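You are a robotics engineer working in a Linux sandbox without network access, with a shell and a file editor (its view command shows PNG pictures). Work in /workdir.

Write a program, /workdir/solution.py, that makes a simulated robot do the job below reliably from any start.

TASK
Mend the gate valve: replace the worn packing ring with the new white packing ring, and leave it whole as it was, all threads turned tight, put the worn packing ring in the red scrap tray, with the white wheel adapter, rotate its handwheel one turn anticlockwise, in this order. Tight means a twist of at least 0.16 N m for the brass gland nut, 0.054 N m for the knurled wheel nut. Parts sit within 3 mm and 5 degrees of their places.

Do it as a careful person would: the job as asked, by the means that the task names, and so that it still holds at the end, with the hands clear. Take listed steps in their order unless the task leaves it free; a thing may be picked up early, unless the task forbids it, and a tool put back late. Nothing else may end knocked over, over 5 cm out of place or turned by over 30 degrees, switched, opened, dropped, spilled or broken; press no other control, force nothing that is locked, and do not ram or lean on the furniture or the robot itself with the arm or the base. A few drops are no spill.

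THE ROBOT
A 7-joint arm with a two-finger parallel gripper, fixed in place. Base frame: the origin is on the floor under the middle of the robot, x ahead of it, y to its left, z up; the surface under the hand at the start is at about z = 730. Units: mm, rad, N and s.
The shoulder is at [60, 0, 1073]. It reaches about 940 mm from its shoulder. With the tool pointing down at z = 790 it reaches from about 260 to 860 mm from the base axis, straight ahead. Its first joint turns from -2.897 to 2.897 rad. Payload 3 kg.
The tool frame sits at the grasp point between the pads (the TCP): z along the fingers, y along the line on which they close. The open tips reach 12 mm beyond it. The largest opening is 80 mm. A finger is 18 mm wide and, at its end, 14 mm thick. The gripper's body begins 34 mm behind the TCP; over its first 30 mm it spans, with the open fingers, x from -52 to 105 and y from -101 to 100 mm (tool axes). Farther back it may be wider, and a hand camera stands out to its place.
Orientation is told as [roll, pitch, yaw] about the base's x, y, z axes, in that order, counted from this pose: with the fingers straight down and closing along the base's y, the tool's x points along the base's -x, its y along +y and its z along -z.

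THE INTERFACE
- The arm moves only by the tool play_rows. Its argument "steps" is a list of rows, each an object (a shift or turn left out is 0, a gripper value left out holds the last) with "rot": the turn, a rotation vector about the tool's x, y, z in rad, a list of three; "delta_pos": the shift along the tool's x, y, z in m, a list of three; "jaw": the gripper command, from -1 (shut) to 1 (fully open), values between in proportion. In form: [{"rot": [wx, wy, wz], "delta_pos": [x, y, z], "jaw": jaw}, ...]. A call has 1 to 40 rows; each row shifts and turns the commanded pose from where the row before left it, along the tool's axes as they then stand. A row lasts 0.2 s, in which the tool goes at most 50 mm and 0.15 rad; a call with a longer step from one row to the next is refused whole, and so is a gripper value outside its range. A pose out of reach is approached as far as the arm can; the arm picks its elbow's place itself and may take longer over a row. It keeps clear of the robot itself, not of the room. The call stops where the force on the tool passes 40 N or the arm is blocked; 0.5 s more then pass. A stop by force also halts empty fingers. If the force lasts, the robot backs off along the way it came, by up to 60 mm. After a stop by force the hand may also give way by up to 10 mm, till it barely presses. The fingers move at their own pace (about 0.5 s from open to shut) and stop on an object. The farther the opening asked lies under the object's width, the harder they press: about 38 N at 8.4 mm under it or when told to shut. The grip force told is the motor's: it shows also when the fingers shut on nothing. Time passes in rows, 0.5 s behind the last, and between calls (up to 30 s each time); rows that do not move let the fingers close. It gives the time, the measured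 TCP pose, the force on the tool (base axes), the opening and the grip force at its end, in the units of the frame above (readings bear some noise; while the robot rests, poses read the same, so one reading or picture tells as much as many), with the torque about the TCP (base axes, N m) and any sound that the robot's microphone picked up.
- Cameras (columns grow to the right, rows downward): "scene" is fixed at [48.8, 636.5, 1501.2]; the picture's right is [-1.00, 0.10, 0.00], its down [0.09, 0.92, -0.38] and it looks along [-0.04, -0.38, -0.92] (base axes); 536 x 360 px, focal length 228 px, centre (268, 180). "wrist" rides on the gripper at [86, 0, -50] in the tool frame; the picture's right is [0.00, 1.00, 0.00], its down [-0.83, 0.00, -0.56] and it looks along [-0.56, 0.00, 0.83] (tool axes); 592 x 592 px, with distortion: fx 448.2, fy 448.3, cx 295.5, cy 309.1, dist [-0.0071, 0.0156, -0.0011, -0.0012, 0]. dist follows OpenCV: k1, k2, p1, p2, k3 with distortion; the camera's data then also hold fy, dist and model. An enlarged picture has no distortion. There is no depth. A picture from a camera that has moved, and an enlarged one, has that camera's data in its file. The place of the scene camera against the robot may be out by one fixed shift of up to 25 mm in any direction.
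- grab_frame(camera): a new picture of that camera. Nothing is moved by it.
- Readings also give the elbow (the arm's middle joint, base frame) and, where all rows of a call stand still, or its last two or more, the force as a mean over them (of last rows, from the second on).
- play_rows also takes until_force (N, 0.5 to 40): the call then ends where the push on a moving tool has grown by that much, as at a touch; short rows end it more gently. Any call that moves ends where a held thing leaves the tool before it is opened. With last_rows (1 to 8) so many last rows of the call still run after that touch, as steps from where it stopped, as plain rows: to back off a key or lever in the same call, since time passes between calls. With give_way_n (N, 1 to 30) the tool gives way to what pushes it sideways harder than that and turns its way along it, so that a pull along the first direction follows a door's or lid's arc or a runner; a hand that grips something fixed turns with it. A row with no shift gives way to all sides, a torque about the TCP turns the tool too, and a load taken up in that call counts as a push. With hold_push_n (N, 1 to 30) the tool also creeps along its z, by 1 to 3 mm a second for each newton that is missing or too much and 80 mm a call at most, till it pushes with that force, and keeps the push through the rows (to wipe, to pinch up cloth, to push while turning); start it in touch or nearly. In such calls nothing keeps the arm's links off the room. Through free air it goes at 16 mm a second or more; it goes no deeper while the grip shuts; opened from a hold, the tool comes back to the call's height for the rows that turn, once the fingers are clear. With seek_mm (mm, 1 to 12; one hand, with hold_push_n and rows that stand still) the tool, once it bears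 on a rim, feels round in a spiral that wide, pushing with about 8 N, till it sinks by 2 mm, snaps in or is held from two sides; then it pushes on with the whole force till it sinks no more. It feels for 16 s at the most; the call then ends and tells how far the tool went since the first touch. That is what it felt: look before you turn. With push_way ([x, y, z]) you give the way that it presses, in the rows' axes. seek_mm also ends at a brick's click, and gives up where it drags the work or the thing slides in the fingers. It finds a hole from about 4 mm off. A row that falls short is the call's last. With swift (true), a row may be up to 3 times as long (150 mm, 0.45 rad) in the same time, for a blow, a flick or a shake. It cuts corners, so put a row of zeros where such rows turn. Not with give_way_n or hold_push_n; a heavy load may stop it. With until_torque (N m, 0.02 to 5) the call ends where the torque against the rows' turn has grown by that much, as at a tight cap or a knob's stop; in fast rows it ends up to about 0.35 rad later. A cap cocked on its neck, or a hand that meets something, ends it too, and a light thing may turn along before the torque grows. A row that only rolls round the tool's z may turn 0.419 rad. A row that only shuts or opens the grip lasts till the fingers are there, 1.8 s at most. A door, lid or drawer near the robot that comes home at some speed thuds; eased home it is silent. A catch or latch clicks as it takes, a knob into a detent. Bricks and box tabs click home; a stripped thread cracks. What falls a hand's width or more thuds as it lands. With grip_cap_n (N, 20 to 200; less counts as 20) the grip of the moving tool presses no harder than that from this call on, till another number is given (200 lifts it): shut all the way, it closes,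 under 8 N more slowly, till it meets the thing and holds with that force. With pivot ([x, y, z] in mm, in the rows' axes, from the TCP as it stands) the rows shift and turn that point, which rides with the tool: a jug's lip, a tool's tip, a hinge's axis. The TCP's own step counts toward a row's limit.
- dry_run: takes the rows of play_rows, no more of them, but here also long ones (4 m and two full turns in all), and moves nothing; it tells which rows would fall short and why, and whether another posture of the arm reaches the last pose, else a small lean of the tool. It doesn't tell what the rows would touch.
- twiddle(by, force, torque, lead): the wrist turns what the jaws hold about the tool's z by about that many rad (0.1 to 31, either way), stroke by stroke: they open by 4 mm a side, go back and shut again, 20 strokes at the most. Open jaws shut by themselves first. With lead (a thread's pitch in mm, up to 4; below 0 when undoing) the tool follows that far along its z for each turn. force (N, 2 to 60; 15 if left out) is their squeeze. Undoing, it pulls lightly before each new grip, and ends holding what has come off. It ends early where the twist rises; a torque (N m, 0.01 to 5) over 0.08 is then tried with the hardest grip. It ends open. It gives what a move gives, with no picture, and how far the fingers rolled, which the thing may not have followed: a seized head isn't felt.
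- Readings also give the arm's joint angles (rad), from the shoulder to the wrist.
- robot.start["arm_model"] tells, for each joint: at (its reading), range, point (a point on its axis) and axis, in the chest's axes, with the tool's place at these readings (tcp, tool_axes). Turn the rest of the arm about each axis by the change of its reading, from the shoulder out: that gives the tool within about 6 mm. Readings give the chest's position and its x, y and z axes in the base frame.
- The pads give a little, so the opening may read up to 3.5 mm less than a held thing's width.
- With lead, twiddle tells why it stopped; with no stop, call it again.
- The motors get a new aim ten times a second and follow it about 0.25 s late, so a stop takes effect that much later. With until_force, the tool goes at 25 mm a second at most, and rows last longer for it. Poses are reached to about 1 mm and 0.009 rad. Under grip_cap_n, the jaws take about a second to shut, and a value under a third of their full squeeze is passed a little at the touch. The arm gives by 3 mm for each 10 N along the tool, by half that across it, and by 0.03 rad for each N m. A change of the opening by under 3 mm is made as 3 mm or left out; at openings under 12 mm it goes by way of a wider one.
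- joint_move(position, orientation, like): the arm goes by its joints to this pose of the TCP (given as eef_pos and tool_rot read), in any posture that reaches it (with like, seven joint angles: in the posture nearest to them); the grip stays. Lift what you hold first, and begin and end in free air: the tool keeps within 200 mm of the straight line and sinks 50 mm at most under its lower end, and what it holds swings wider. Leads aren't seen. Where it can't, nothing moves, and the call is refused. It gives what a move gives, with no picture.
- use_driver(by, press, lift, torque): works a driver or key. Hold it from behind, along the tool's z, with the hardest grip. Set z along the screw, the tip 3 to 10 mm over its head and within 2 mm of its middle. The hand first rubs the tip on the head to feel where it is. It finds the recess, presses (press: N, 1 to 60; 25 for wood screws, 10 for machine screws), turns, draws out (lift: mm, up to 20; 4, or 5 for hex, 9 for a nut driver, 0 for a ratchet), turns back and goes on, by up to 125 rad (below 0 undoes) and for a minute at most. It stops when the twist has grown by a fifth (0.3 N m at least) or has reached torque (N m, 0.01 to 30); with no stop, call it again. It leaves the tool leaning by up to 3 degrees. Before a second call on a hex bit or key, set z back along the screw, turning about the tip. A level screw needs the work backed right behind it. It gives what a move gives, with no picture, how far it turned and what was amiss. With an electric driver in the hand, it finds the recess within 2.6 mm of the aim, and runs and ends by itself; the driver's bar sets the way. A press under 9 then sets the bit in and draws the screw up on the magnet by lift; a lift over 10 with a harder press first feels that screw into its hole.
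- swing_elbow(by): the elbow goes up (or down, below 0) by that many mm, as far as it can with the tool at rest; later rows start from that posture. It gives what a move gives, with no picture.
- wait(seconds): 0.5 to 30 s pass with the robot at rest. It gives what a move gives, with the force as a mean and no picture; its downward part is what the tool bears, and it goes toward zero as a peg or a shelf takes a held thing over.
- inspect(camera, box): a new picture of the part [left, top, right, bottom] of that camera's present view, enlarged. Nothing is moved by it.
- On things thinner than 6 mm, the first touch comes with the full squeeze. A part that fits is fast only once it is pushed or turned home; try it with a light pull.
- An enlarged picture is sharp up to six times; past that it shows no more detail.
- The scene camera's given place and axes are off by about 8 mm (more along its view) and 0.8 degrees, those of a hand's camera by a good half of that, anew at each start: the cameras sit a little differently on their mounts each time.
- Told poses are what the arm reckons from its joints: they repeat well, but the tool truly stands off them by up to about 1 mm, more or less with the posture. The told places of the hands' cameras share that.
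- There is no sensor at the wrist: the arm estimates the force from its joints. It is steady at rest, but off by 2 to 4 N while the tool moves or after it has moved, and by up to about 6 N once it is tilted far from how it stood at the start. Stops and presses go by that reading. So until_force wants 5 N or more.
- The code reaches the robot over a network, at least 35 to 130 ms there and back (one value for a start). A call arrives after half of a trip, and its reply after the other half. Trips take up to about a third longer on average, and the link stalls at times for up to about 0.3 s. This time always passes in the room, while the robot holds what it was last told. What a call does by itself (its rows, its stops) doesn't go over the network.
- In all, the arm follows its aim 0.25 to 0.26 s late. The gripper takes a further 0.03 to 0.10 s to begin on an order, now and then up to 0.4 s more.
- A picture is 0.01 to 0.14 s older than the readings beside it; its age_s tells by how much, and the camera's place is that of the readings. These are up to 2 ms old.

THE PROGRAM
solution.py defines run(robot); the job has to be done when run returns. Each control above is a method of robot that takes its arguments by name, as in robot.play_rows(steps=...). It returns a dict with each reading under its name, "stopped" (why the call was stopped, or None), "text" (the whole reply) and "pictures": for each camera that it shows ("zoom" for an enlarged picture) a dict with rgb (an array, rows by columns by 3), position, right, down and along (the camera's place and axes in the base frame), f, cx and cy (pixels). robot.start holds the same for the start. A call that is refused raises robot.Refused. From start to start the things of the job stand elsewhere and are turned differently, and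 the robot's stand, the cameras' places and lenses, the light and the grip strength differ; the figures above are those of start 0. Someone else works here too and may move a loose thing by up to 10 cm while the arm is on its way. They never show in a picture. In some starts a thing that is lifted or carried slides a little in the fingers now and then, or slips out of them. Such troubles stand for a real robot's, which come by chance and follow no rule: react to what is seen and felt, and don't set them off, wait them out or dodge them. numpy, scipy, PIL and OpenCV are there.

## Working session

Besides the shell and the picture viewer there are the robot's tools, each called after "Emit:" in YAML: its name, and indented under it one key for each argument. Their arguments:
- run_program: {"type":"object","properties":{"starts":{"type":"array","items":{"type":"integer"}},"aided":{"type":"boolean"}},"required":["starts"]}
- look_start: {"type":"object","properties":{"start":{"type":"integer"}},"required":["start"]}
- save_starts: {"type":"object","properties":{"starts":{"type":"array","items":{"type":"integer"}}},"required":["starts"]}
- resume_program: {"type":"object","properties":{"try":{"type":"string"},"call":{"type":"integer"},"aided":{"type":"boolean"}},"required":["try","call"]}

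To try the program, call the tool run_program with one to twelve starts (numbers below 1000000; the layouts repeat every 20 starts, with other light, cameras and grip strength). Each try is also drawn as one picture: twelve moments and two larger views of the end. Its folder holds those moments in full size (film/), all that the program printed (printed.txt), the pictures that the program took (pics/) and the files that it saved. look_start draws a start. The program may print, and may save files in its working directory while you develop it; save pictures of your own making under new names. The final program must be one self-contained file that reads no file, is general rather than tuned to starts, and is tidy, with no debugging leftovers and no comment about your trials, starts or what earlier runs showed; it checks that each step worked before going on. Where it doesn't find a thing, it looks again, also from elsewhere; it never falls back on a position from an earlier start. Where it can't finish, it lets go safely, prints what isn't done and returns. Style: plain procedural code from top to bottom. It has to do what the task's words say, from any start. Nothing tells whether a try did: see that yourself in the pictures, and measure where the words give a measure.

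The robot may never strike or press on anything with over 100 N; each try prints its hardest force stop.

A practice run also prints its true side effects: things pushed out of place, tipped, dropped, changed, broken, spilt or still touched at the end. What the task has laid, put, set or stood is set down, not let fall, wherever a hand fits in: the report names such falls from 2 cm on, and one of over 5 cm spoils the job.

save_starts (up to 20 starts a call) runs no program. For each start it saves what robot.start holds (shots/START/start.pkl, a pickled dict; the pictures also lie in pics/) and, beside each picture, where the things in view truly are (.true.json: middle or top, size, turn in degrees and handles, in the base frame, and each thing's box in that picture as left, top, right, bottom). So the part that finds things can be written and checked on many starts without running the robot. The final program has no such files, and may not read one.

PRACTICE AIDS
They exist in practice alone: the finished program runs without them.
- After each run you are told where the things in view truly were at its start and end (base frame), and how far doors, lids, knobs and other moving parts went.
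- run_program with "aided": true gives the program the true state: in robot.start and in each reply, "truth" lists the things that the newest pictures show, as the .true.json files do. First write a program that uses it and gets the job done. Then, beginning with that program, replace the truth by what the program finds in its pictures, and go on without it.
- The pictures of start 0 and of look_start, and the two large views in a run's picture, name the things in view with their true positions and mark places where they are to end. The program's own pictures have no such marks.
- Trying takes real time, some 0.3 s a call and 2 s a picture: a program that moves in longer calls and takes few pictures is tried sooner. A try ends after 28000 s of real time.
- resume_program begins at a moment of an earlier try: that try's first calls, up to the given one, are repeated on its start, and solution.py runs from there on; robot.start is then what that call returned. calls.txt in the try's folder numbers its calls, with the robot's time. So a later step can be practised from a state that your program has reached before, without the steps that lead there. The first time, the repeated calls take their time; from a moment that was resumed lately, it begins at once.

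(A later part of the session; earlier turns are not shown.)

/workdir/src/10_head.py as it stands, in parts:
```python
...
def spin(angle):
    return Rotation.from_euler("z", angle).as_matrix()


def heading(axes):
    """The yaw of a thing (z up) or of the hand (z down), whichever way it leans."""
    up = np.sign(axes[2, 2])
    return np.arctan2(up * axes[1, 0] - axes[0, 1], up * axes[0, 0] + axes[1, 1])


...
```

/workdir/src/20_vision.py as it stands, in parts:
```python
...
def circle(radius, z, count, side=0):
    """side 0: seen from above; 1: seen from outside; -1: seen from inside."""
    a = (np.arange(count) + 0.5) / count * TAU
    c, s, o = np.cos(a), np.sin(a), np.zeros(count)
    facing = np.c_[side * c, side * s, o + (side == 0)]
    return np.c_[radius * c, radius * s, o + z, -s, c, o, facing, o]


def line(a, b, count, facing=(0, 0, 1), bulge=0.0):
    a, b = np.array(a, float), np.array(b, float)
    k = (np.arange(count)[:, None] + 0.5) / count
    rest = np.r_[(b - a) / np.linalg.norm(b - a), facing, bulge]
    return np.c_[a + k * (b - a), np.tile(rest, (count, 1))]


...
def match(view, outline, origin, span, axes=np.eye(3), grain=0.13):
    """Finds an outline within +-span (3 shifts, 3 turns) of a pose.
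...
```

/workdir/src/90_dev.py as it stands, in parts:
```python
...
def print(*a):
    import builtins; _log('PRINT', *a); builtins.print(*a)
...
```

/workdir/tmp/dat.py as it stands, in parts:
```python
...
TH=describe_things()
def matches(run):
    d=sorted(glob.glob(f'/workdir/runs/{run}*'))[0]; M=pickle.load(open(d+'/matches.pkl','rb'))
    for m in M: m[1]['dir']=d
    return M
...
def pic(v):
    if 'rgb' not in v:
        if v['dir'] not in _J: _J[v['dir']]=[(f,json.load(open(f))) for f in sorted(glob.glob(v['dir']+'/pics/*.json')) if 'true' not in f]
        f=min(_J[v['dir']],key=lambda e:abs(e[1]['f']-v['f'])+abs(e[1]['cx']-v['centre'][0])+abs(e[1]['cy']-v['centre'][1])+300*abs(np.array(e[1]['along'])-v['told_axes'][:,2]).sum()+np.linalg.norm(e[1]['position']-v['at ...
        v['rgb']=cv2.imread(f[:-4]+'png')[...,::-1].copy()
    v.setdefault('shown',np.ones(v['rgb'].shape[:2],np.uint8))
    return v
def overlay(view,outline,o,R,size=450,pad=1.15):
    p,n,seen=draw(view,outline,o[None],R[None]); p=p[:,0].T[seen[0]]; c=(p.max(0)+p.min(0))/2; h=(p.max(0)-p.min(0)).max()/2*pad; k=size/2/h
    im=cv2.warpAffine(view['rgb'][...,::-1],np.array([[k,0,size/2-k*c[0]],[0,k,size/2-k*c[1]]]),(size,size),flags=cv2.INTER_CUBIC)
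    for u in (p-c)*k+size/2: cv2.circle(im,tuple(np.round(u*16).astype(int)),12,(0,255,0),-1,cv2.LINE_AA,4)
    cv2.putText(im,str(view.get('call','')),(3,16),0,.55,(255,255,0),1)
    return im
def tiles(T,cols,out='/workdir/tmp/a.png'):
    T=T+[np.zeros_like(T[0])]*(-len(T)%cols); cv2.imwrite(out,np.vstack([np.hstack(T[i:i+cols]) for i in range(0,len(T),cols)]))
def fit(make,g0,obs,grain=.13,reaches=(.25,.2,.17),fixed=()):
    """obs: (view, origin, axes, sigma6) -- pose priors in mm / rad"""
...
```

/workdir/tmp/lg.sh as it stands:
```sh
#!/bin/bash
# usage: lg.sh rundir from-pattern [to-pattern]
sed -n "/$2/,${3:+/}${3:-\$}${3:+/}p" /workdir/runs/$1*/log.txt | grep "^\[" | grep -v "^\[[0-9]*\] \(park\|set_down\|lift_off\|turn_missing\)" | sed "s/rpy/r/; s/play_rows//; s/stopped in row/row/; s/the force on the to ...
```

```bash
cd /workdir && W=190 tmp/lg.sh 045_start6 "STEP turn" | grep -v "^\[[0-9]*\] \(fetch\|recover\|joints\|put_back\)" | head -120
```

```text
[39] STEP turn the handwheel t 51.0 [ 1.8 0.5 -0.3 1.5 0.1 1.2 0.7]
[41] match crown score 0.79 [293.5 548.97 858.25] d [-0.08 0.95 -0.32] r [ 0. 0. 15.4] (TRUE, [293.0, 548.0], [850.0, 861.0], -45.0, 0) 
[41] missing deg 359.5897701273512
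[41] grip [455.1 586.31 777.58] wrist -0.43 lean 0.00 roll 0.00 open 80 room 28.1
[41] grip [455.1 586.31 777.58] wrist 1.14 lean 0.00 roll 0.00 open 34 room 27.7
[43] match adapter score 0.71 [457.53 586.96 790.39] d [2.43 0.64 0.81] r [ 0. 0. 122.2] (TRUE, [456.0, 588.0], [730.0, 790.0], 121.0, 0)
[45] match adapter score 0.71 [457.07 587.75 789.54] d [-0.84 0.53 -0.04] r [ 0. 0. 121.5] (TRUE, [456.0, 588.0], [730.0, 790.0], 121.0, 0)
[56] {grip_cap_n: 200} t 71.1 [457.6, 587.7, 777.8] [-0.004, 0.0, 0.55] F [-1.5, 0.5, 0.0] Tz -0.07 w 67.6 stop: 
[58] thread_on 2.3633003351820543
[65] match adapter HELD score 0.55 [294.39 548.36 937.48] d [ 0.45 -0.28 0.61] r [ 0.6 -0.1 126.5] (TRUE, [294.0, 548.0], [877.0, 937.0], 135.0, 0)
[71] match adapter HELD score 0.40 [294.08 546.8 934.69] d [ 0.82 -1.05 -2.39] r [ -1.1 -1.2 146. ] (TRUE, [293.0, 548.0], [877.0, 937.0], 144.0, 0)
[72] match adapter HELD score 0.52 [294.17 549.26 935.18] d [ 0.92 1.41 -1.91] r [ 1.4 0.4 120.4] (TRUE, [293.0, 548.0], [877.0, 937.0], 144.0, 0)
[78] match adapter HELD score 0.45 [293.21 548.01 936.95] d [ 0.22 -0.26 0.47] r [ 1.6 0.4 123.9] (TRUE, [292.0, 546.0], [879.0, 939.0], 159.0, 0)
[79] match adapter HELD score 0.42 [296.25 555.14 928.34] d [ 3.26 6.86 -8.14] r [ 10.8 1.4 138.7] (TRUE, [292.0, 546.0], [879.0, 939.0], 159.0, 0)
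[79] PRINT Trouble with turn the handwheel: the wheel adapter is not seen to sit still in the fingers.
[87] match adapter HELD score 0.51 [456.16 587.94 822.88] d [-0.44 -0.52 0.9 ] r [ 1. 0.1 125.4] (TRUE, [455.0, 587.0], [763.0, 824.0], 145.0, 0)
[93] match adapter HELD score 0.54 [455.47 587.1 823.24] d [-2.02 -0.51 1.56] r [ -0.4 1.2 123.7] (TRUE, [456.0, 586.0], [762.0, 823.0], 142.0, 0)
[99] match adapter HELD score 0.60 [457.09 587.97 821.69] d [-0.07 0.01 -0.05] r [ -0.5 1.2 121.8] (TRUE, [458.0, 587.0], [761.0, 821.0], 140.0, 0)
[105] {until_force: 6} t 121.9 [458.5, 587.8, 777.8] [-0.002, 0.0, 0.855] F [-0.2, 1.1, -0.2] Tz -0.05 w 67.6 stop: row 13: F
[111] match crown score 0.79 [293.76 548.48 858.56] d [ 0.18 0.46 -0.02] r [ 0. 0. 15.] (TRUE, [293.0, 548.0], [850.0, 861.0], -45.0, 0) 
[111] missing deg 359.95354807572596
[111] grip [456.87 587.84 777.58] wrist -0.43 lean 0.00 roll 0.00 open 80 room 29.9
[111] grip [456.87 587.84 777.58] wrist 1.14 lean 0.00 roll 0.00 open 34 room 28.9
[113] match adapter score 0.75 [457.3 587.05 789.72] d [ 0.43 -0.79 0.14] r [ 0. 0. 138.4] (TRUE, [458.0, 587.0], [730.0, 790.0], 139.0, 0)
[115] match adapter score 0.69 [458.21 587.4 789.14] d [ 0.84 0.31 -0.43] r [ 0. 0. 138.9] (TRUE, [458.0, 587.0], [730.0, 790.0], 139.0, 0)
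[123] {grip_cap_n: 200} t 144.6 [457.5, 587.1, 777.3] [0.004, -0.002, 0.855] F [-0.9, -0.7, 0.8] Tz -0.05 w 67.6 stop: 
[125] thread_on 2.3569512122367637
[132] match adapter HELD score 0.29 [296.77 550.87 932.72] d [ 2.85 3.09 -3.86] r [ 0.6 -0.3 156.7] (TRUE, [293.0, 548.0], [877.0, 937.0], 135.0, 0)
[133] match adapter HELD score 0.38 [299.26 553.39 929.61] d [ 5.34 5.61 -6.97] r [ 8.1 2.2 113. ] (TRUE, [293.0, 548.0], [877.0, 937.0], 135.0, 0)
[133] PRINT Trouble with turn the handwheel: the wheel adapter is not seen to sit still in the fingers.
[141] match adapter HELD score 0.13 [464.8 593.01 812.92] d [ 8.08 5.32 -8.16] r [ 2.9 -1.2 138.7] (TRUE, [456.0, 588.0], [761.0, 822.0], 122.0, 0)
[142] match adapter HELD score 0.48 [462.69 593.06 812.67] d [ 5.97 5.37 -8.41] r [ 5.2 2.8 113.6] (TRUE, [456.0, 588.0], [761.0, 822.0], 122.0, 0)
[144] {until_force: 6} t 171.7 [456.4, 588.1, 777.7] [0.003, 0.002, 0.553] F [-2.1, -1.5, 0.6] Tz -0.15 w 67.6 stop: row 13: F
[150] match crown score 0.79 [293.89 548.62 858.21] d [ 0.32 0.6 -0.36] r [ 0. 0. 15.5] (TRUE, [293.0, 548.0], [850.0, 861.0], -45.0, 0) 
[150] missing deg 359.5307173966858
[150] grip [456.72 587.89 777.58] wrist -0.43 lean 0.00 roll 0.00 open 80 room 29.9
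[150] grip [456.72 587.89 777.58] wrist 1.14 lean 0.00 roll 0.00 open 34 room 29.2
[152] match adapter score 0.74 [456.67 588.37 788.16] d [-0.05 0.49 -1.42] r [ 0. 0. 122.7] (TRUE, [457.0, 588.0], [730.0, 790.0], 121.0, 0)
[154] match adapter score 0.69 [456.77 588.6 788.68] d [ 0.74 0.69 -0.9 ] r [ 0. 0. 121.4] (TRUE, [457.0, 588.0], [730.0, 790.0], 121.0, 0)
[165] {grip_cap_n: 200} t 194.9 [455.9, 587.6, 777.5] [0.0, -0.005, 0.543] F [-0.9, 0.2, 0.4] Tz 0.05 w 67.6 stop: 
[167] thread_on 2.3643309997644586
[174] match adapter HELD score 0.33 [298. 551.18 933.81] d [ 3.69 3.16 -2.37] r [ 1.4 0.6 116.9] (TRUE, [295.0, 548.0], [876.0, 937.0], 136.0, 0)
[175] match adapter HELD score -0.03 [303.62 556.36 926.89] d [ 9.31 8.34 -9.29] r [ 3.1 -3.3 169.4] (TRUE, [295.0, 548.0], [876.0, 937.0], 136.0, 0)
[175] PRINT Trouble with turn the handwheel: the wheel adapter is not seen to sit still in the fingers.
[183] match adapter HELD score 0.58 [459.51 588.26 822.04] d [ 2.15 0.76 -0.24] r [ 1. -0.5 129.8] (TRUE, [458.0, 588.0], [762.0, 823.0], 121.0, 0)
[189] match adapter HELD score 0.04 [466.4 591.3 813.44] d [ 8.87 4.29 -8. ] r [ 2.7 -3.6 158.3] (TRUE, [456.0, 586.0], [762.0, 823.0], 113.0, 0)
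[190] match adapter HELD score 0.25 [471.87 593.53 806.27] d [ 14.34 6.52 -15.17] r [ 10.3 -0.2 113.7] (TRUE, [456.0, 586.0], [762.0, 823.0], 113.0, 0)
[197] match crown score 0.78 [294.2 548.05 858.43] d [ 0.62 0.03 -0.15] r [ 0. 0. 15.6] (TRUE, [293.0, 548.0], [850.0, 861.0], -45.0, 0) 
[197] missing deg 359.40833229109364
[197] grip [457.8 587.18 777.58] wrist -0.42 lean 0.00 roll 0.00 open 80 room 30.9
[197] grip [457.8 587.18 777.58] wrist 1.15 lean 0.00 roll 0.00 open 34 room 28.8
[199] match adapter score 0.70 [456.56 586.19 789.86] d [-1.24 -0.99 0.28] r [ 0. 0. 113.8] (TRUE, [456.0, 587.0], [730.0, 790.0], 113.0, 0)
[201] match adapter score 0.70 [456.93 586.87 789.19] d [ 0.25 0.59 -0.38] r [ 0. 0. 113.2] (TRUE, [456.0, 587.0], [730.0, 790.0], 113.0, 0)
[212] {grip_cap_n: 200} t 249.1 [456.5, 586.2, 777.2] [-0.004, 0.0, 0.4] F [-0.2, -1.5, -1.3] Tz -0.01 w 67.6 stop: 
[214] thread_on 2.3664670228124427
[219] match adapter HELD score 0.01 [297.11 553.09 932.81] d [ 3.59 5.3 -3.96] r [ 2. 2.6 112.3] (TRUE, [294.0, 548.0], [877.0, 937.0], 136.0, 0)
[220] match adapter HELD score 0.41 [299.77 553.75 929.99] d [ 6.25 5.95 -6.78] r [ 11.9 4.4 116.1] (TRUE, [294.0, 548.0], [877.0, 937.0], 136.0, 0)
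[220] PRINT Trouble with turn the handwheel: the wheel adapter is not seen to sit still in the fingers.
[228] match adapter HELD score 0.16 [464.56 594.02 813.02] d [ 8.34 5.15 -8.46] r [ 1.6 -1.4 142.3] (TRUE, [456.0, 588.0], [762.0, 822.0], 122.0, 0)
[229] match adapter HELD score 0.52 [463.1 593.83 812.98] d [ 6.87 4.95 -8.5 ] r [ 5.9 3.4 110.3] (TRUE, [456.0, 588.0], [762.0, 822.0], 122.0, 0)
[235] match adapter HELD score 0.49 [459.27 588.33 818.94] d [ 1.9 1.53 -2.3 ] r [ 2.1 -0.3 119.9] (TRUE, [453.0, 583.0], [764.0, 835.0], 133.0, 7)
[236] match adapter HELD score 0.54 [452.14 581.12 828.46] d [-5.23 -5.68 7.22] r [ -4.7 -2.8 114.6] (TRUE, [453.0, 583.0], [764.0, 835.0], 133.0, 7)
[242] match adapter HELD score 0.57 [457.75 588.49 819.69] d [ 1.05 0.5 -1.47] r [ 0.7 -0.7 123.2] (TRUE, [456.0, 587.0], [761.0, 824.0], 140.0, 2)
[251] match crown score 0.77 [293.99 548.34 858.18] d [ 0.42 0.31 -0.4 ] r [ 0. 0. 15.3] (TRUE, [293.0, 548.0], [850.0, 861.0], -45.0, 0) 
[251] missing deg 359.67457480429806
[251] grip [457. 587.65 777.58] wrist -0.42 lean 0.00 roll 0.00 open 80 room 30.2
[251] grip [457. 587.65 777.58] wrist 1.15 lean 0.00 roll 0.00 open 34 room 29.2
[253] match adapter score 0.73 [454.85 586.81 790.59] d [-2.15 -0.84 1.01] r [ 0. 0. 138.1] (TRUE, [455.0, 586.0], [730.0, 790.0], 139.0, 0)
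[255] match adapter score 0.71 [455.59 586.6 789.4 ] d [ 0.28 -0.53 -0.18] r [ 0. 0. 139.] (TRUE, [455.0, 586.0], [730.0, 790.0], 139.0, 0)
[263] {grip_cap_n: 200} t 307.5 [455.7, 587.5, 778.0] [-0.004, -0.002, 0.857] F [-1.1, -0.8, 0.7] Tz 0.03 w 67.6 stop: 
[265] thread_on 2.361820214348241
[272] match adapter HELD score 0.55 [293.63 548. 937.77] d [-0.15 0.3 1.3 ] r [ -0.1 -0.2 131.7] (TRUE, [293.0, 548.0], [877.0, 937.0], 135.0, 0)
[274] match adapter HELD score 0.56 [293.58 547.97 936.49] d [-0.2 0.1 0.01] r [ -0.2 0.1 132.4] (TRUE, [293.0, 548.0], [876.0, 936.0], 139.0, 0)
[280] match adapter HELD score 0.57 [293.45 547.97 936.76] d [ 0.13 0.12 -0.12] r [ 0. 0.1 134.1] (TRUE, [293.0, 548.0], [876.0, 936.0], 142.0, 0)
[287] stroke 3.141592653589793
[302] {grip_cap_n: 200} t 358.8 [294.3, 548.8, 895.4] [-0.004, -0.002, 1.122] F [-2.2, -0.7, -1.6] Tz -0.07 w 67.6 stop: 
[302] stroke 3.1343162588593874
[317] {grip_cap_n: 200} t 384.6 [293.5, 548.2, 894.5] [-0.005, 0.0, 1.112] F [-0.4, -0.6, 0.6] Tz 0.02 w 67.6 stop: 
[317] stroke 0.004126951673134371
[328] match adapter HELD score 0.54 [458.26 588.9 819.98] d [ 1.02 1.55 -1.69] r [ 0.9 0.8 111.2] (TRUE, [457.0, 588.0], [761.0, 822.0], 129.0, 0)
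[331] match adapter HELD score 0.60 [456.51 587.31 822.11] d [-0.34 -0.21 0.63] r [ 0.8 0.9 125.2] (TRUE, [456.0, 586.0], [763.0, 823.0], 139.0, 0)
[337] match adapter HELD score 0.55 [455.49 586.3 823.5 ] d [-1.38 -0.68 1.39] r [ -0.4 1. 118.1] (TRUE, [456.0, 586.0], [763.0, 823.0], 135.0, 0)
[344] {until_force: 6} t 413.2 [458.5, 587.9, 777.2] [-0.005, -0.002, 0.866] F [-0.3, -0.7, 0.0] Tz -0.06 w 67.6 stop: row 13: F
[350] match crown score 0.72 [294.28 548.43 858.81] d [0.7 0.41 0.24] r [ 0. 0. 23.8] (TRUE, [293.0, 548.0], [850.0, 861.0], -37.0, 0) (STEM, 368.0)
[350] missing deg -8.837175670290408
[350] PRINT Trouble with turn the handwheel: the handwheel has not gone round by just one turn.
[351] match crown score 0.74 [293.79 549.2 858.26] d [ 0.22 1.17 -0.32] r [ 0. 0. 23.8] (TRUE, [293.0, 548.0], [850.0, 861.0], -37.0, 0) (STEM, 368.0)
[351] missing deg -8.823454730644634
[351] grip [457.44 588.3 777.58] wrist -0.43 lean 0.00 roll 0.00 open 80 room 30.6
[351] grip [457.44 588.3 777.58] wrist 1.14 lean 0.00 roll 0.00 open 34 room 28.3
[353] match adapter score 0.74 [458.22 587.47 790.29] d [ 0.78 -0.84 0.71] r [ 0. 0. 137.8] (TRUE, [458.0, 587.0], [730.0, 790.0], 139.0, 0)
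[355] match adapter score 0.70 [458.78 587.12 789.17] d [ 0.24 -0.57 -0.41] r [ 0. 0. 138.5] (TRUE, [458.0, 587.0], [730.0, 790.0], 139.0, 0)
[366] {grip_cap_n: 200} t 437.1 [459.1, 586.4, 777.1] [0.004, 0.0, 0.847] F [-1.1, -0.1, 1.1] Tz 0.02 w 67.6 stop: 
[368] thread_on 4.604533912057908
[375] match adapter HELD score 0.10 [284.3 548.99 930.23] d [-8.76 0.78 -6.04] r [ 3.1 2.7 -117. ] (TRUE, [292.0, 549.0], [876.0, 937.0], -96.0, 0)
[376] match adapter HELD score 0.56 [288.25 548.9 931.79] d [-4.81 0.69 -4.48] r [ 2.2 1.1 -110.2] (TRUE, [292.0, 549.0], [876.0, 937.0], -96.0, 0)
[382] match adapter HELD score 0.45 [289.59 546.74 933.05] d [-4.13 -0.85 -3.33] r [ 5.7 4.5 -103.6] (TRUE, [297.0, 549.0], [879.0, 943.0], -82.0, 2)
[383] match adapter HELD score 0.48 [287.64 546.98 930.87] d [-6.08 -0.61 -5.5 ] r [ 7.8 2.3 -101.2] (TRUE, [297.0, 549.0], [879.0, 943.0], -82.0, 2)
[383] PRINT Trouble with turn the handwheel: the wheel adapter is not seen to sit still in the fingers.
[391] match adapter HELD score 0.57 [457.08 584.86 825.71] d [-0.61 -2.85 3.65] r [ -0.5 -1.5 136.4] (TRUE, [455.0, 585.0], [765.0, 828.0], 136.0, 2)
[397] match adapter HELD score 0.56 [454.66 587.22 823.19] d [-2.22 -0.38 1.48] r [ -1.9 -0.8 118.1] (TRUE, [455.0, 588.0], [761.0, 824.0], 121.0, 2)
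[401] match adapter HELD score 0.54 [458.24 588.83 820.1 ] d [ 1.43 1.27 -1.7 ] r [ 0.4 0.2 144.7] (TRUE, [457.0, 588.0], [761.0, 822.0], 124.0, 0)
[410] match crown score 0.73 [294.14 548.63 858.24] d [ 0.56 0.61 -0.34] r [ 0. 0. 23.6] (TRUE, [293.0, 548.0], [850.0, 861.0], -37.0, 0) (STEM, 368.0)
[410] missing deg -8.62502006849574
[410] grip [457.54 588.1 777.58] wrist -0.43 lean 0.00 roll 0.00 open 80 room 30.7
[410] grip [457.54 588.1 777.58] wrist 1.15 lean 0.00 roll 0.00 open 34 room 28.4
[412] match adapter score 0.73 [455.21 587.27 790.33] d [-2.33 -0.82 0.75] r [ 0. 0. 103.] (TRUE, [455.0, 587.0], [730.0, 790.0], 101.0, 0)
[414] match adapter score 0.71 [455.71 587.31 789.14] d [ 0.16 -0.2 -0.44] r [ 0. 0. 100.9] (TRUE, [455.0, 587.0], [730.0, 790.0], 101.0, 0)
[425] {grip_cap_n: 200} t 508.8 [455.7, 587.4, 777.1] [0.005, 0.003, 0.194] F [0.4, 0.1, -0.1] Tz -0.05 w 67.6 stop: 
[427] thread_on 4.6010705738533275
[434] match adapter HELD score 0.10 [287.3 548.84 930.77] d [-6.84 0.65 -5.7 ] r [ 0.3 -0.8 -81.4] (TRUE, [294.0, 548.0], [876.0, 937.0], -97.0, 0)
[435] match adapter HELD score 0.52 [285.08 548.92 928.53] d [-9.07 0.73 -7.94] r [ 9.5 2.6 -112.9] (TRUE, [294.0, 548.0], [876.0, 937.0], -97.0, 0)
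[441] match adapter HELD score 0.45 [290.87 547.5 935.49] d [-1.85 -0.21 -1.42] r [ 1.3 -0.7 -105.2] (TRUE, [297.0, 549.0], [878.0, 950.0], -80.0, 10)
[442] match adapter HELD score 0.51 [291.29 547.97 935.57] d [-1.42 0.25 -1.34] r [ 0.8 -0.9 -96.7] (TRUE, [297.0, 549.0], [878.0, 950.0], -80.0, 10)
[448] match adapter HELD score 0.51 [293.42 547.49 936.6 ] d [ 0.13 -0.47 -0.17] r [ -0.7 -0.2 -101.6] (TRUE, [299.0, 549.0], [879.0, 952.0], -80.0, 10)
[453] PRINT Trouble with turn the handwheel: the wheel adapter is not seen to sit still in the fingers.
[461] match adapter HELD score 0.42 [462.36 587.62 818.43] d [ 5.04 0.66 -2.92] r [ 0.3 -5.1 125.4] (TRUE, [454.0, 582.0], [764.0, 836.0], 143.0, 10)
[462] match adapter HELD score 0.46 [458.5 588.42 819.23] d [ 1.18 1.46 -2.12] r [ -0.2 -0.5 131.4] (TRUE, [454.0, 581.0], [764.0, 836.0], 143.0, 10)
[464] {until_force: 6} t 558.1 [451.9, 580.1, 782.5] [-0.007, -0.169, 0.935] F [-1.5, 1.7, 1.2] Tz 0.03 w 67.6 stop: row 13: F
[470] match crown score 0.74 [293.83 548.42 858.4 ] d [ 0.26 0.4 -0.18] r [ 0. 0. 23.8] (TRUE, [293.0, 548.0], [850.0, 861.0], -37.0, 0) (STEM, 368.0)
```

```bash
cd /workdir && cat > tmp/t22.py <<'EOF'
exec(open('/workdir/tmp/t8.py').read())
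T=[]
for run,calls in (('045_start16',(38,39,40,41,42,43,44,49,51)),('045_start6',(45,65,132))):
    for m in matches(run):
        if m[0]=='adapter' and m[1]['call'] in calls:
            v=pic(m[1]); r=m[5]; print(run,v['call'],r[0],np.degrees(heading(r[1])),r[2]); T.append(overlay(v,TH['adapter'].outline,r[0],r[1],480,1.25))
tiles(T,3)
EOF
python3 tmp/t22.py; grep "match adapter" runs/045_start16/log.txt | head -3 | cut -c1-200
```

```text
045_start16 41 [363.35 381.89 800.47] 134.8517300800729 0.4034564113498139
045_start16 42 [329.73 585.84 790.48] 159.79672754284263 0.6131661986635739
045_start16 49 [328.63 586.38 790.98] 146.59749814479704 0.6563195183438597
045_start16 51 [328.59 586.59 792.33] 141.0343527573661 0.5367454258526972
045_start6 45 [457.07 587.75 789.54] 121.51477359554181 0.71242951209436
045_start6 65 [294.39 548.36 937.48] 126.53533821565604 0.5476030214199242
045_start6 132 [296.77 550.87 932.72] 156.695056259441 0.2914068882428718
[32] match adapter  score 0.47 [314.86 570.82 774.47] d [  6.11   7.92 -15.41] rpy [  0.    0.  135.8] span [14. 12.  0.] 1.0s ('TRUE', [329.0, 586.0], [730.0, 790.0], -75.0, 0)
[33] match adapter  score 0.23 [417.68 785.41 785.55] d [ 8.12 13.35 -4.33] rpy [  0.    0.  123.9] span [14. 12.  0.] 1.5s ('TRUE', [329.0, 586.0], [730.0, 790.0], -75.0, 0)
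[34] match adapter  score 0.23 [365.42 384.3  788.8 ] d [ 1.22  0.32 -1.08] rpy [ 0.   0.  63.1] span [14. 12.  0.] 1.3s ('TRUE', [329.0, 586.0], [730.0, 790.0], -75.0, 0)
```

View /workdir/tmp/a.png

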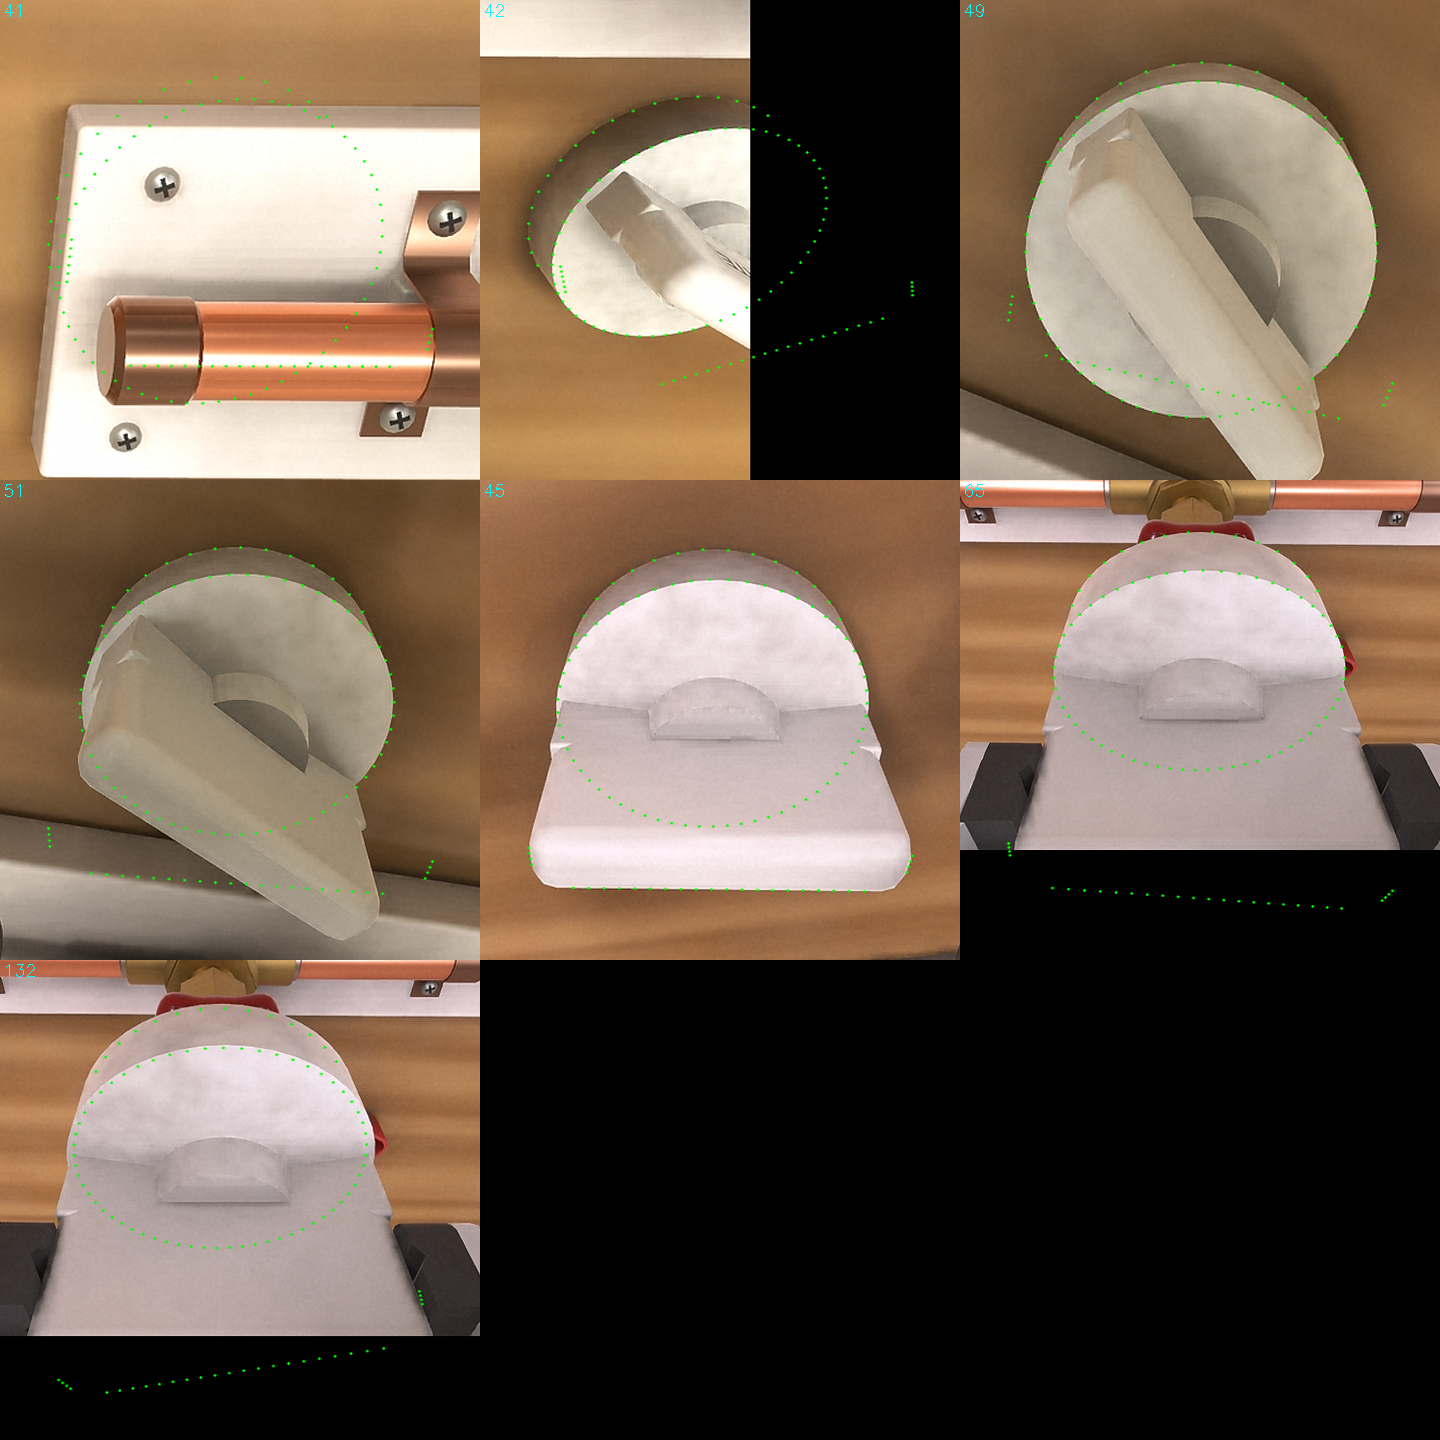

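```bash
cd /workdir && sed -n '/^def fit/,$p' tmp/t8.py; cat > tmp/t23.py <<'EOF'
exec(open('/workdir/tmp/t8.py').read())
def make(g):
    br,bz,dz,fy,ex,er=g
    def beside_fin(edge,top):
        edge=edge[abs(edge[:,1])>7.5]
        edge[:,6:9]=np.c_[0*edge[:,0],-np.sign(edge[:,1])*edge[:,2],abs(edge[:,1])-7]
        return edge
    disc=circle(36,dz,60); 
    edges=[beside_fin(disc,0),beside_fin(circle(br,bz,32),0),circle(36,-60,40,1)]
    for s in (1,-1):
        edges += [line([-28, 2.1 * s, -4.9], [28, 2.1 * s, -4.9], 20, (0, -s, 0.2), -4.9 * s),
                  line([29.3 * s, -3, -4.9], [29.3 * s, 3, -4.9], 4, (-s, 0, 0.2), 4.9 * s),
                  line([33.84 * s, -6, -43], [33.84 * s, 6, -43], 6, (s, 0, 0)),
                  line([-12, fy * s, bz], [12, fy * s, bz], 8, (0, s, 0))]
        edges += [line([33.39 * s, y, -43], [33.39 * s, y, -31], 6, (s, 0, -0.3)) for y in (6.94, -6.94)]
        edges += [line([15*k,fy*s,dz],[33*k,fy*s,dz],8,(0,s,0)) for k in (1,-1)]
    return np.vstack(edges)
obs=[]
for run,calls in (('045_start16',(49,51)),('045_start6',(43,45,65,132,115,274)),('045_start1',(46,106,132,178))):
    for m in matches(run):
        if m[0]=='adapter' and m[1]['call'] in calls:
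            v=pic(m[1]); t=[x for x in v['truth'] if 'adapter' in x['name']][0]
            obs.append((v,np.r_[t['centre'][:2],t['foot_top_z'][1]],spin(np.radians(t['yaw'])),[.5,.5,.5,0,0,.02]))
g0=[14.3,-34,-44,6.94,0,0]
r=fit(make,g0,obs,grain=.35,reaches=(1.2,.8,.5),fixed=(4,5))
print(r[0] if isinstance(r,tuple) else r)
EOF
```

```text
(no output)
```

```bash
cd /workdir && tail -12 tmp/t8.py; tail -12 tmp/dat.py
```

```text
    M=matches(run); d=M[0][1]['dir']; out=[]
    for f in sorted(glob.glob(d+'/pics/*zoom.json')):
        j=json.load(open(f))
        if j['f']>1150 or j['position'][2]<1030: continue
        k=int(f.split('/')[-1].split('_')[0])
        c=[m[1] for m in M if abs(np.array(j['along'])-m[1]['told_axes'][:,2]).sum()<.003 and np.linalg.norm(j['position']-m[1]['at'])<9]
        if not c: continue
        b=min(c,key=lambda v:abs(k-1.05*v['call']))
        out.append((f,dict(b,f=j['f'],centre=np.array([j['cx'],j['cy']]))))
    return out
def load(f,v):
    v=dict(v); v['rgb']=cv2.imread(f[:-4]+'png')[...,::-1].copy(); v['shown']=np.ones(v['rgb'].shape[:2],np.uint8); return v
        E=[edge_points(o[0],make(g),*p,max(1.5,reach*o[0]['f']/np.linalg.norm(o[0]['at']-p[0]))) for o,p in zip(obs,P)]
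        def poses(x): return [placed(*p,x[6*i:6*i+6]*np.r_[1,1,1,(np.array(o[3][3:])>0)*.1]) for i,(p,o) in enumerate(zip(P,obs))]
        w=np.ones(len(g))*.3; w[list(fixed)]=1000
        def res(x): 
            m=make(g+x[:len(g)]); ps=poses(x[len(g):]); return np.concatenate([misses(o[0],m[e[1]],*p,e[0]) for o,p,e in zip(obs,ps,E)]+[(p[0]-o[1])/o[3][:3]*2 for o,p in zip(obs,ps)]+[x[:len(g)]*w,x[len(g):]*.05])
        x=least_squares(res,np.zeros(len(g)+6*len(obs)),loss='soft_l1',f_scale=.8).x; P=poses(x[len(g):]); g=g+x[:len(g)]
    print('shape',np.round(g,3).tolist())
    for o in obs:
        r=match(o[0],make(g),o[1],[2,2,3,*(np.array(o[3][3:])>0)*.08],o[2],grain); print('   ',o[0]['call'],r[0]-o[1],'%.2f'%r[2])
    return g
def stem(v,at):
    g=circle(4.2,0,24)[:,:3]; hide(v,np.vstack([at+g,np.r_[at[:2],871]+.7*g])); return v
```

```bash
cd /workdir && cat >> tmp/t23.py <<'EOF'
T=[]
for o in obs:
    m=match(o[0],make(r),o[1],[2,2,3,0,0,.08],o[2],.35); T.append(overlay(o[0],make(r),m[0],m[1],380,1.15))
tiles(T,4)
EOF
python3 tmp/t23.py
```

```text
shape [14.173, -33.751, -43.349, 6.316, 0.0, -0.0]
    49 [-0.34  0.25 -0.23] 0.89
    51 [-0.58 -0.07 -0.21] 0.68
    43 [ 1.56 -1.   -0.21] 0.75
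    45 [ 0.91 -0.37 -0.34] 0.79
    65 [0.   0.18 0.2 ] 0.72
    115 [ 0.1   0.25 -0.75] 0.77
    132 [ 0.97  0.02 -0.41] 0.71
    274 [ 0.87  0.21 -0.56] 0.71
    46 [-0.38 -0.31 -0.04] 0.81
    106 [-0.49 -0.53  0.28] 0.88
    132 [-0.1  -0.14 -0.32] 0.82
    178 [-0.5   0.18  0.46] 0.87
[ 14.17 -33.75 -43.35   6.32   0.    -0.  ]
```

View /workdir/tmp/a.png

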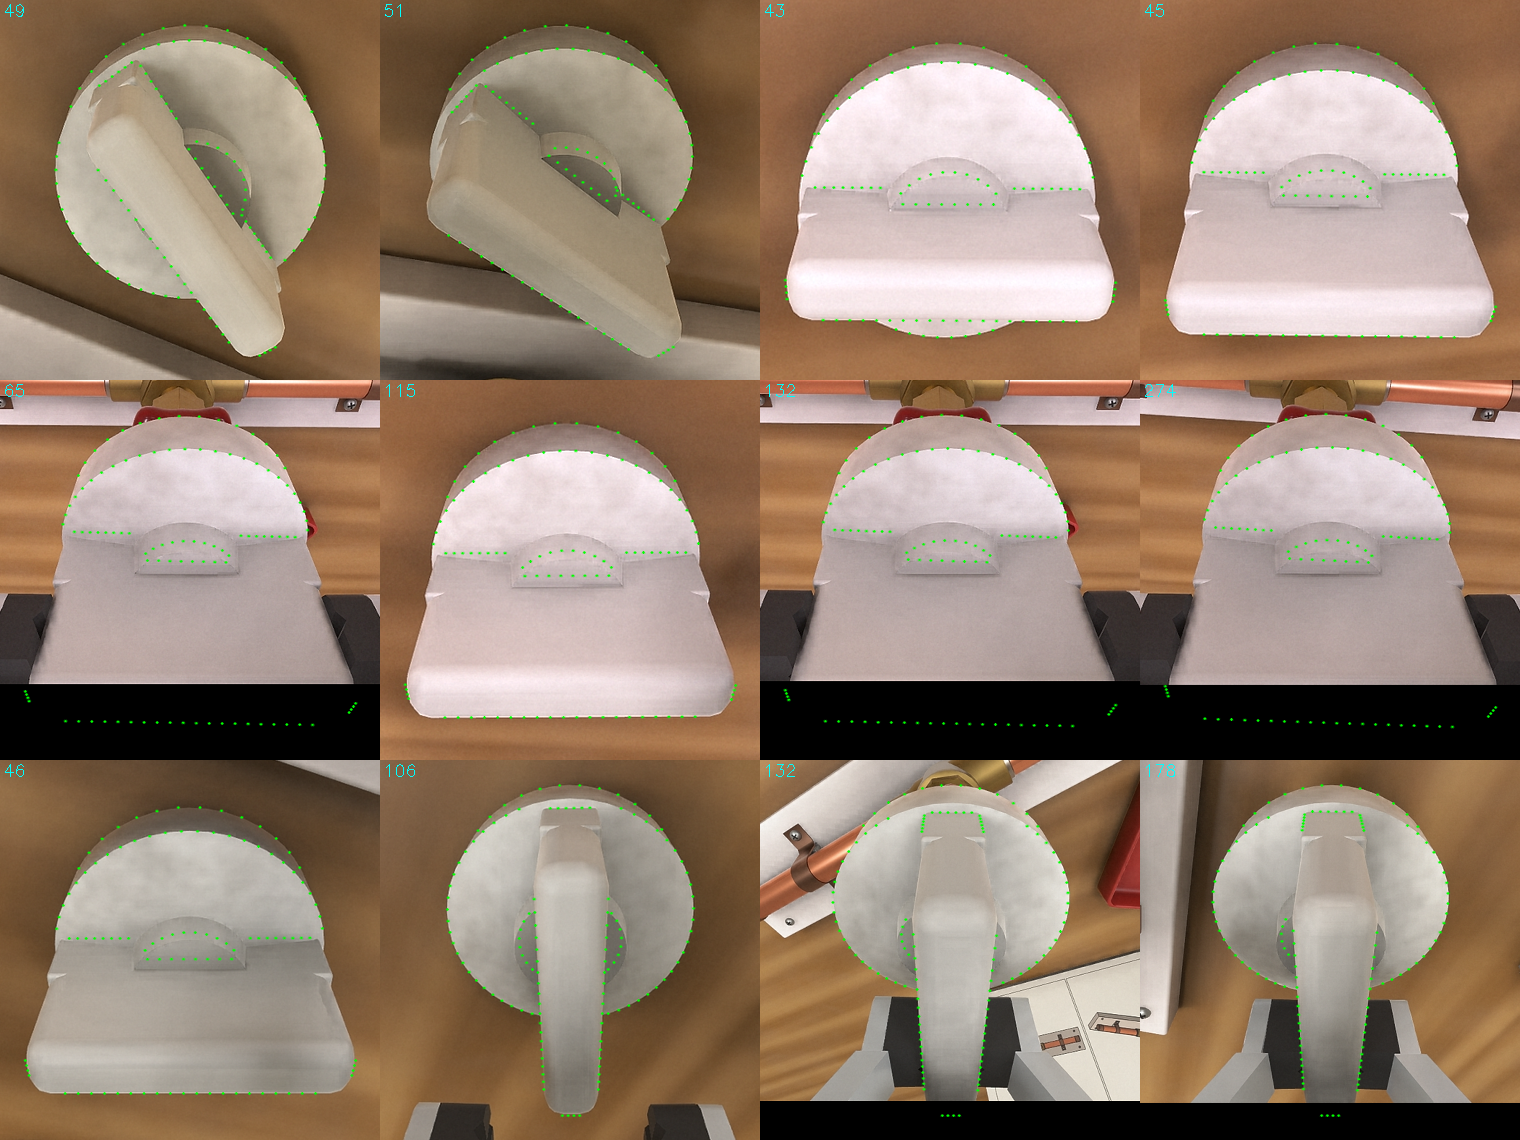

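```bash
cd /workdir && cat > tmp/t24.py <<'EOF'
s=open('/workdir/tmp/t23.py').read()
s=s.replace("g0=[14.3,-34,-44,6.94,0,0]","g0=[15.5,-30.5,-43.5,6.94,0,0]").replace("line([15*k,fy*s,dz],[33*k,fy*s,dz],8,(0,s,0)) for k in (1,-1)]","line([16*k,6.94*s,dz+1+ex],[33*k,6.94*s,dz+er],8,(0,s,0)) for k in (1,-1)]+[line([33.39*k,6.94*s,-43],[33.39*k,6.94*s,-31],5,(0,s,-.3)) for k in (1,-1)]").replace("fixed=(4,5)","fixed=(3,)")
exec(s)
EOF
python3 tmp/t24.py
```

```text
shape [15.014, -29.102, -43.199, 6.94, 2.951, 1.853]
    49 [-0.37  0.25 -0.26] 0.91
    51 [-0.59 -0.03 -0.19] 0.86
    43 [ 1.52 -1.04 -0.12] 0.75
    45 [ 0.86 -0.43 -0.26] 0.84
    65 [-0.04  0.15  0.1 ] 0.76
    115 [ 0.05  0.17 -0.67] 0.83
    132 [ 0.91 -0.09 -0.4 ] 0.79
    274 [ 0.76  0.09 -0.47] 0.75
    46 [-0.46 -0.36  0.03] 0.82
    106 [-0.48 -0.56  0.08] 0.95
    132 [-0.05 -0.17 -0.54] 0.82
    178 [-0.49  0.18  0.33] 0.91
[ 15.01 -29.1  -43.2    6.94   2.95   1.85]
```

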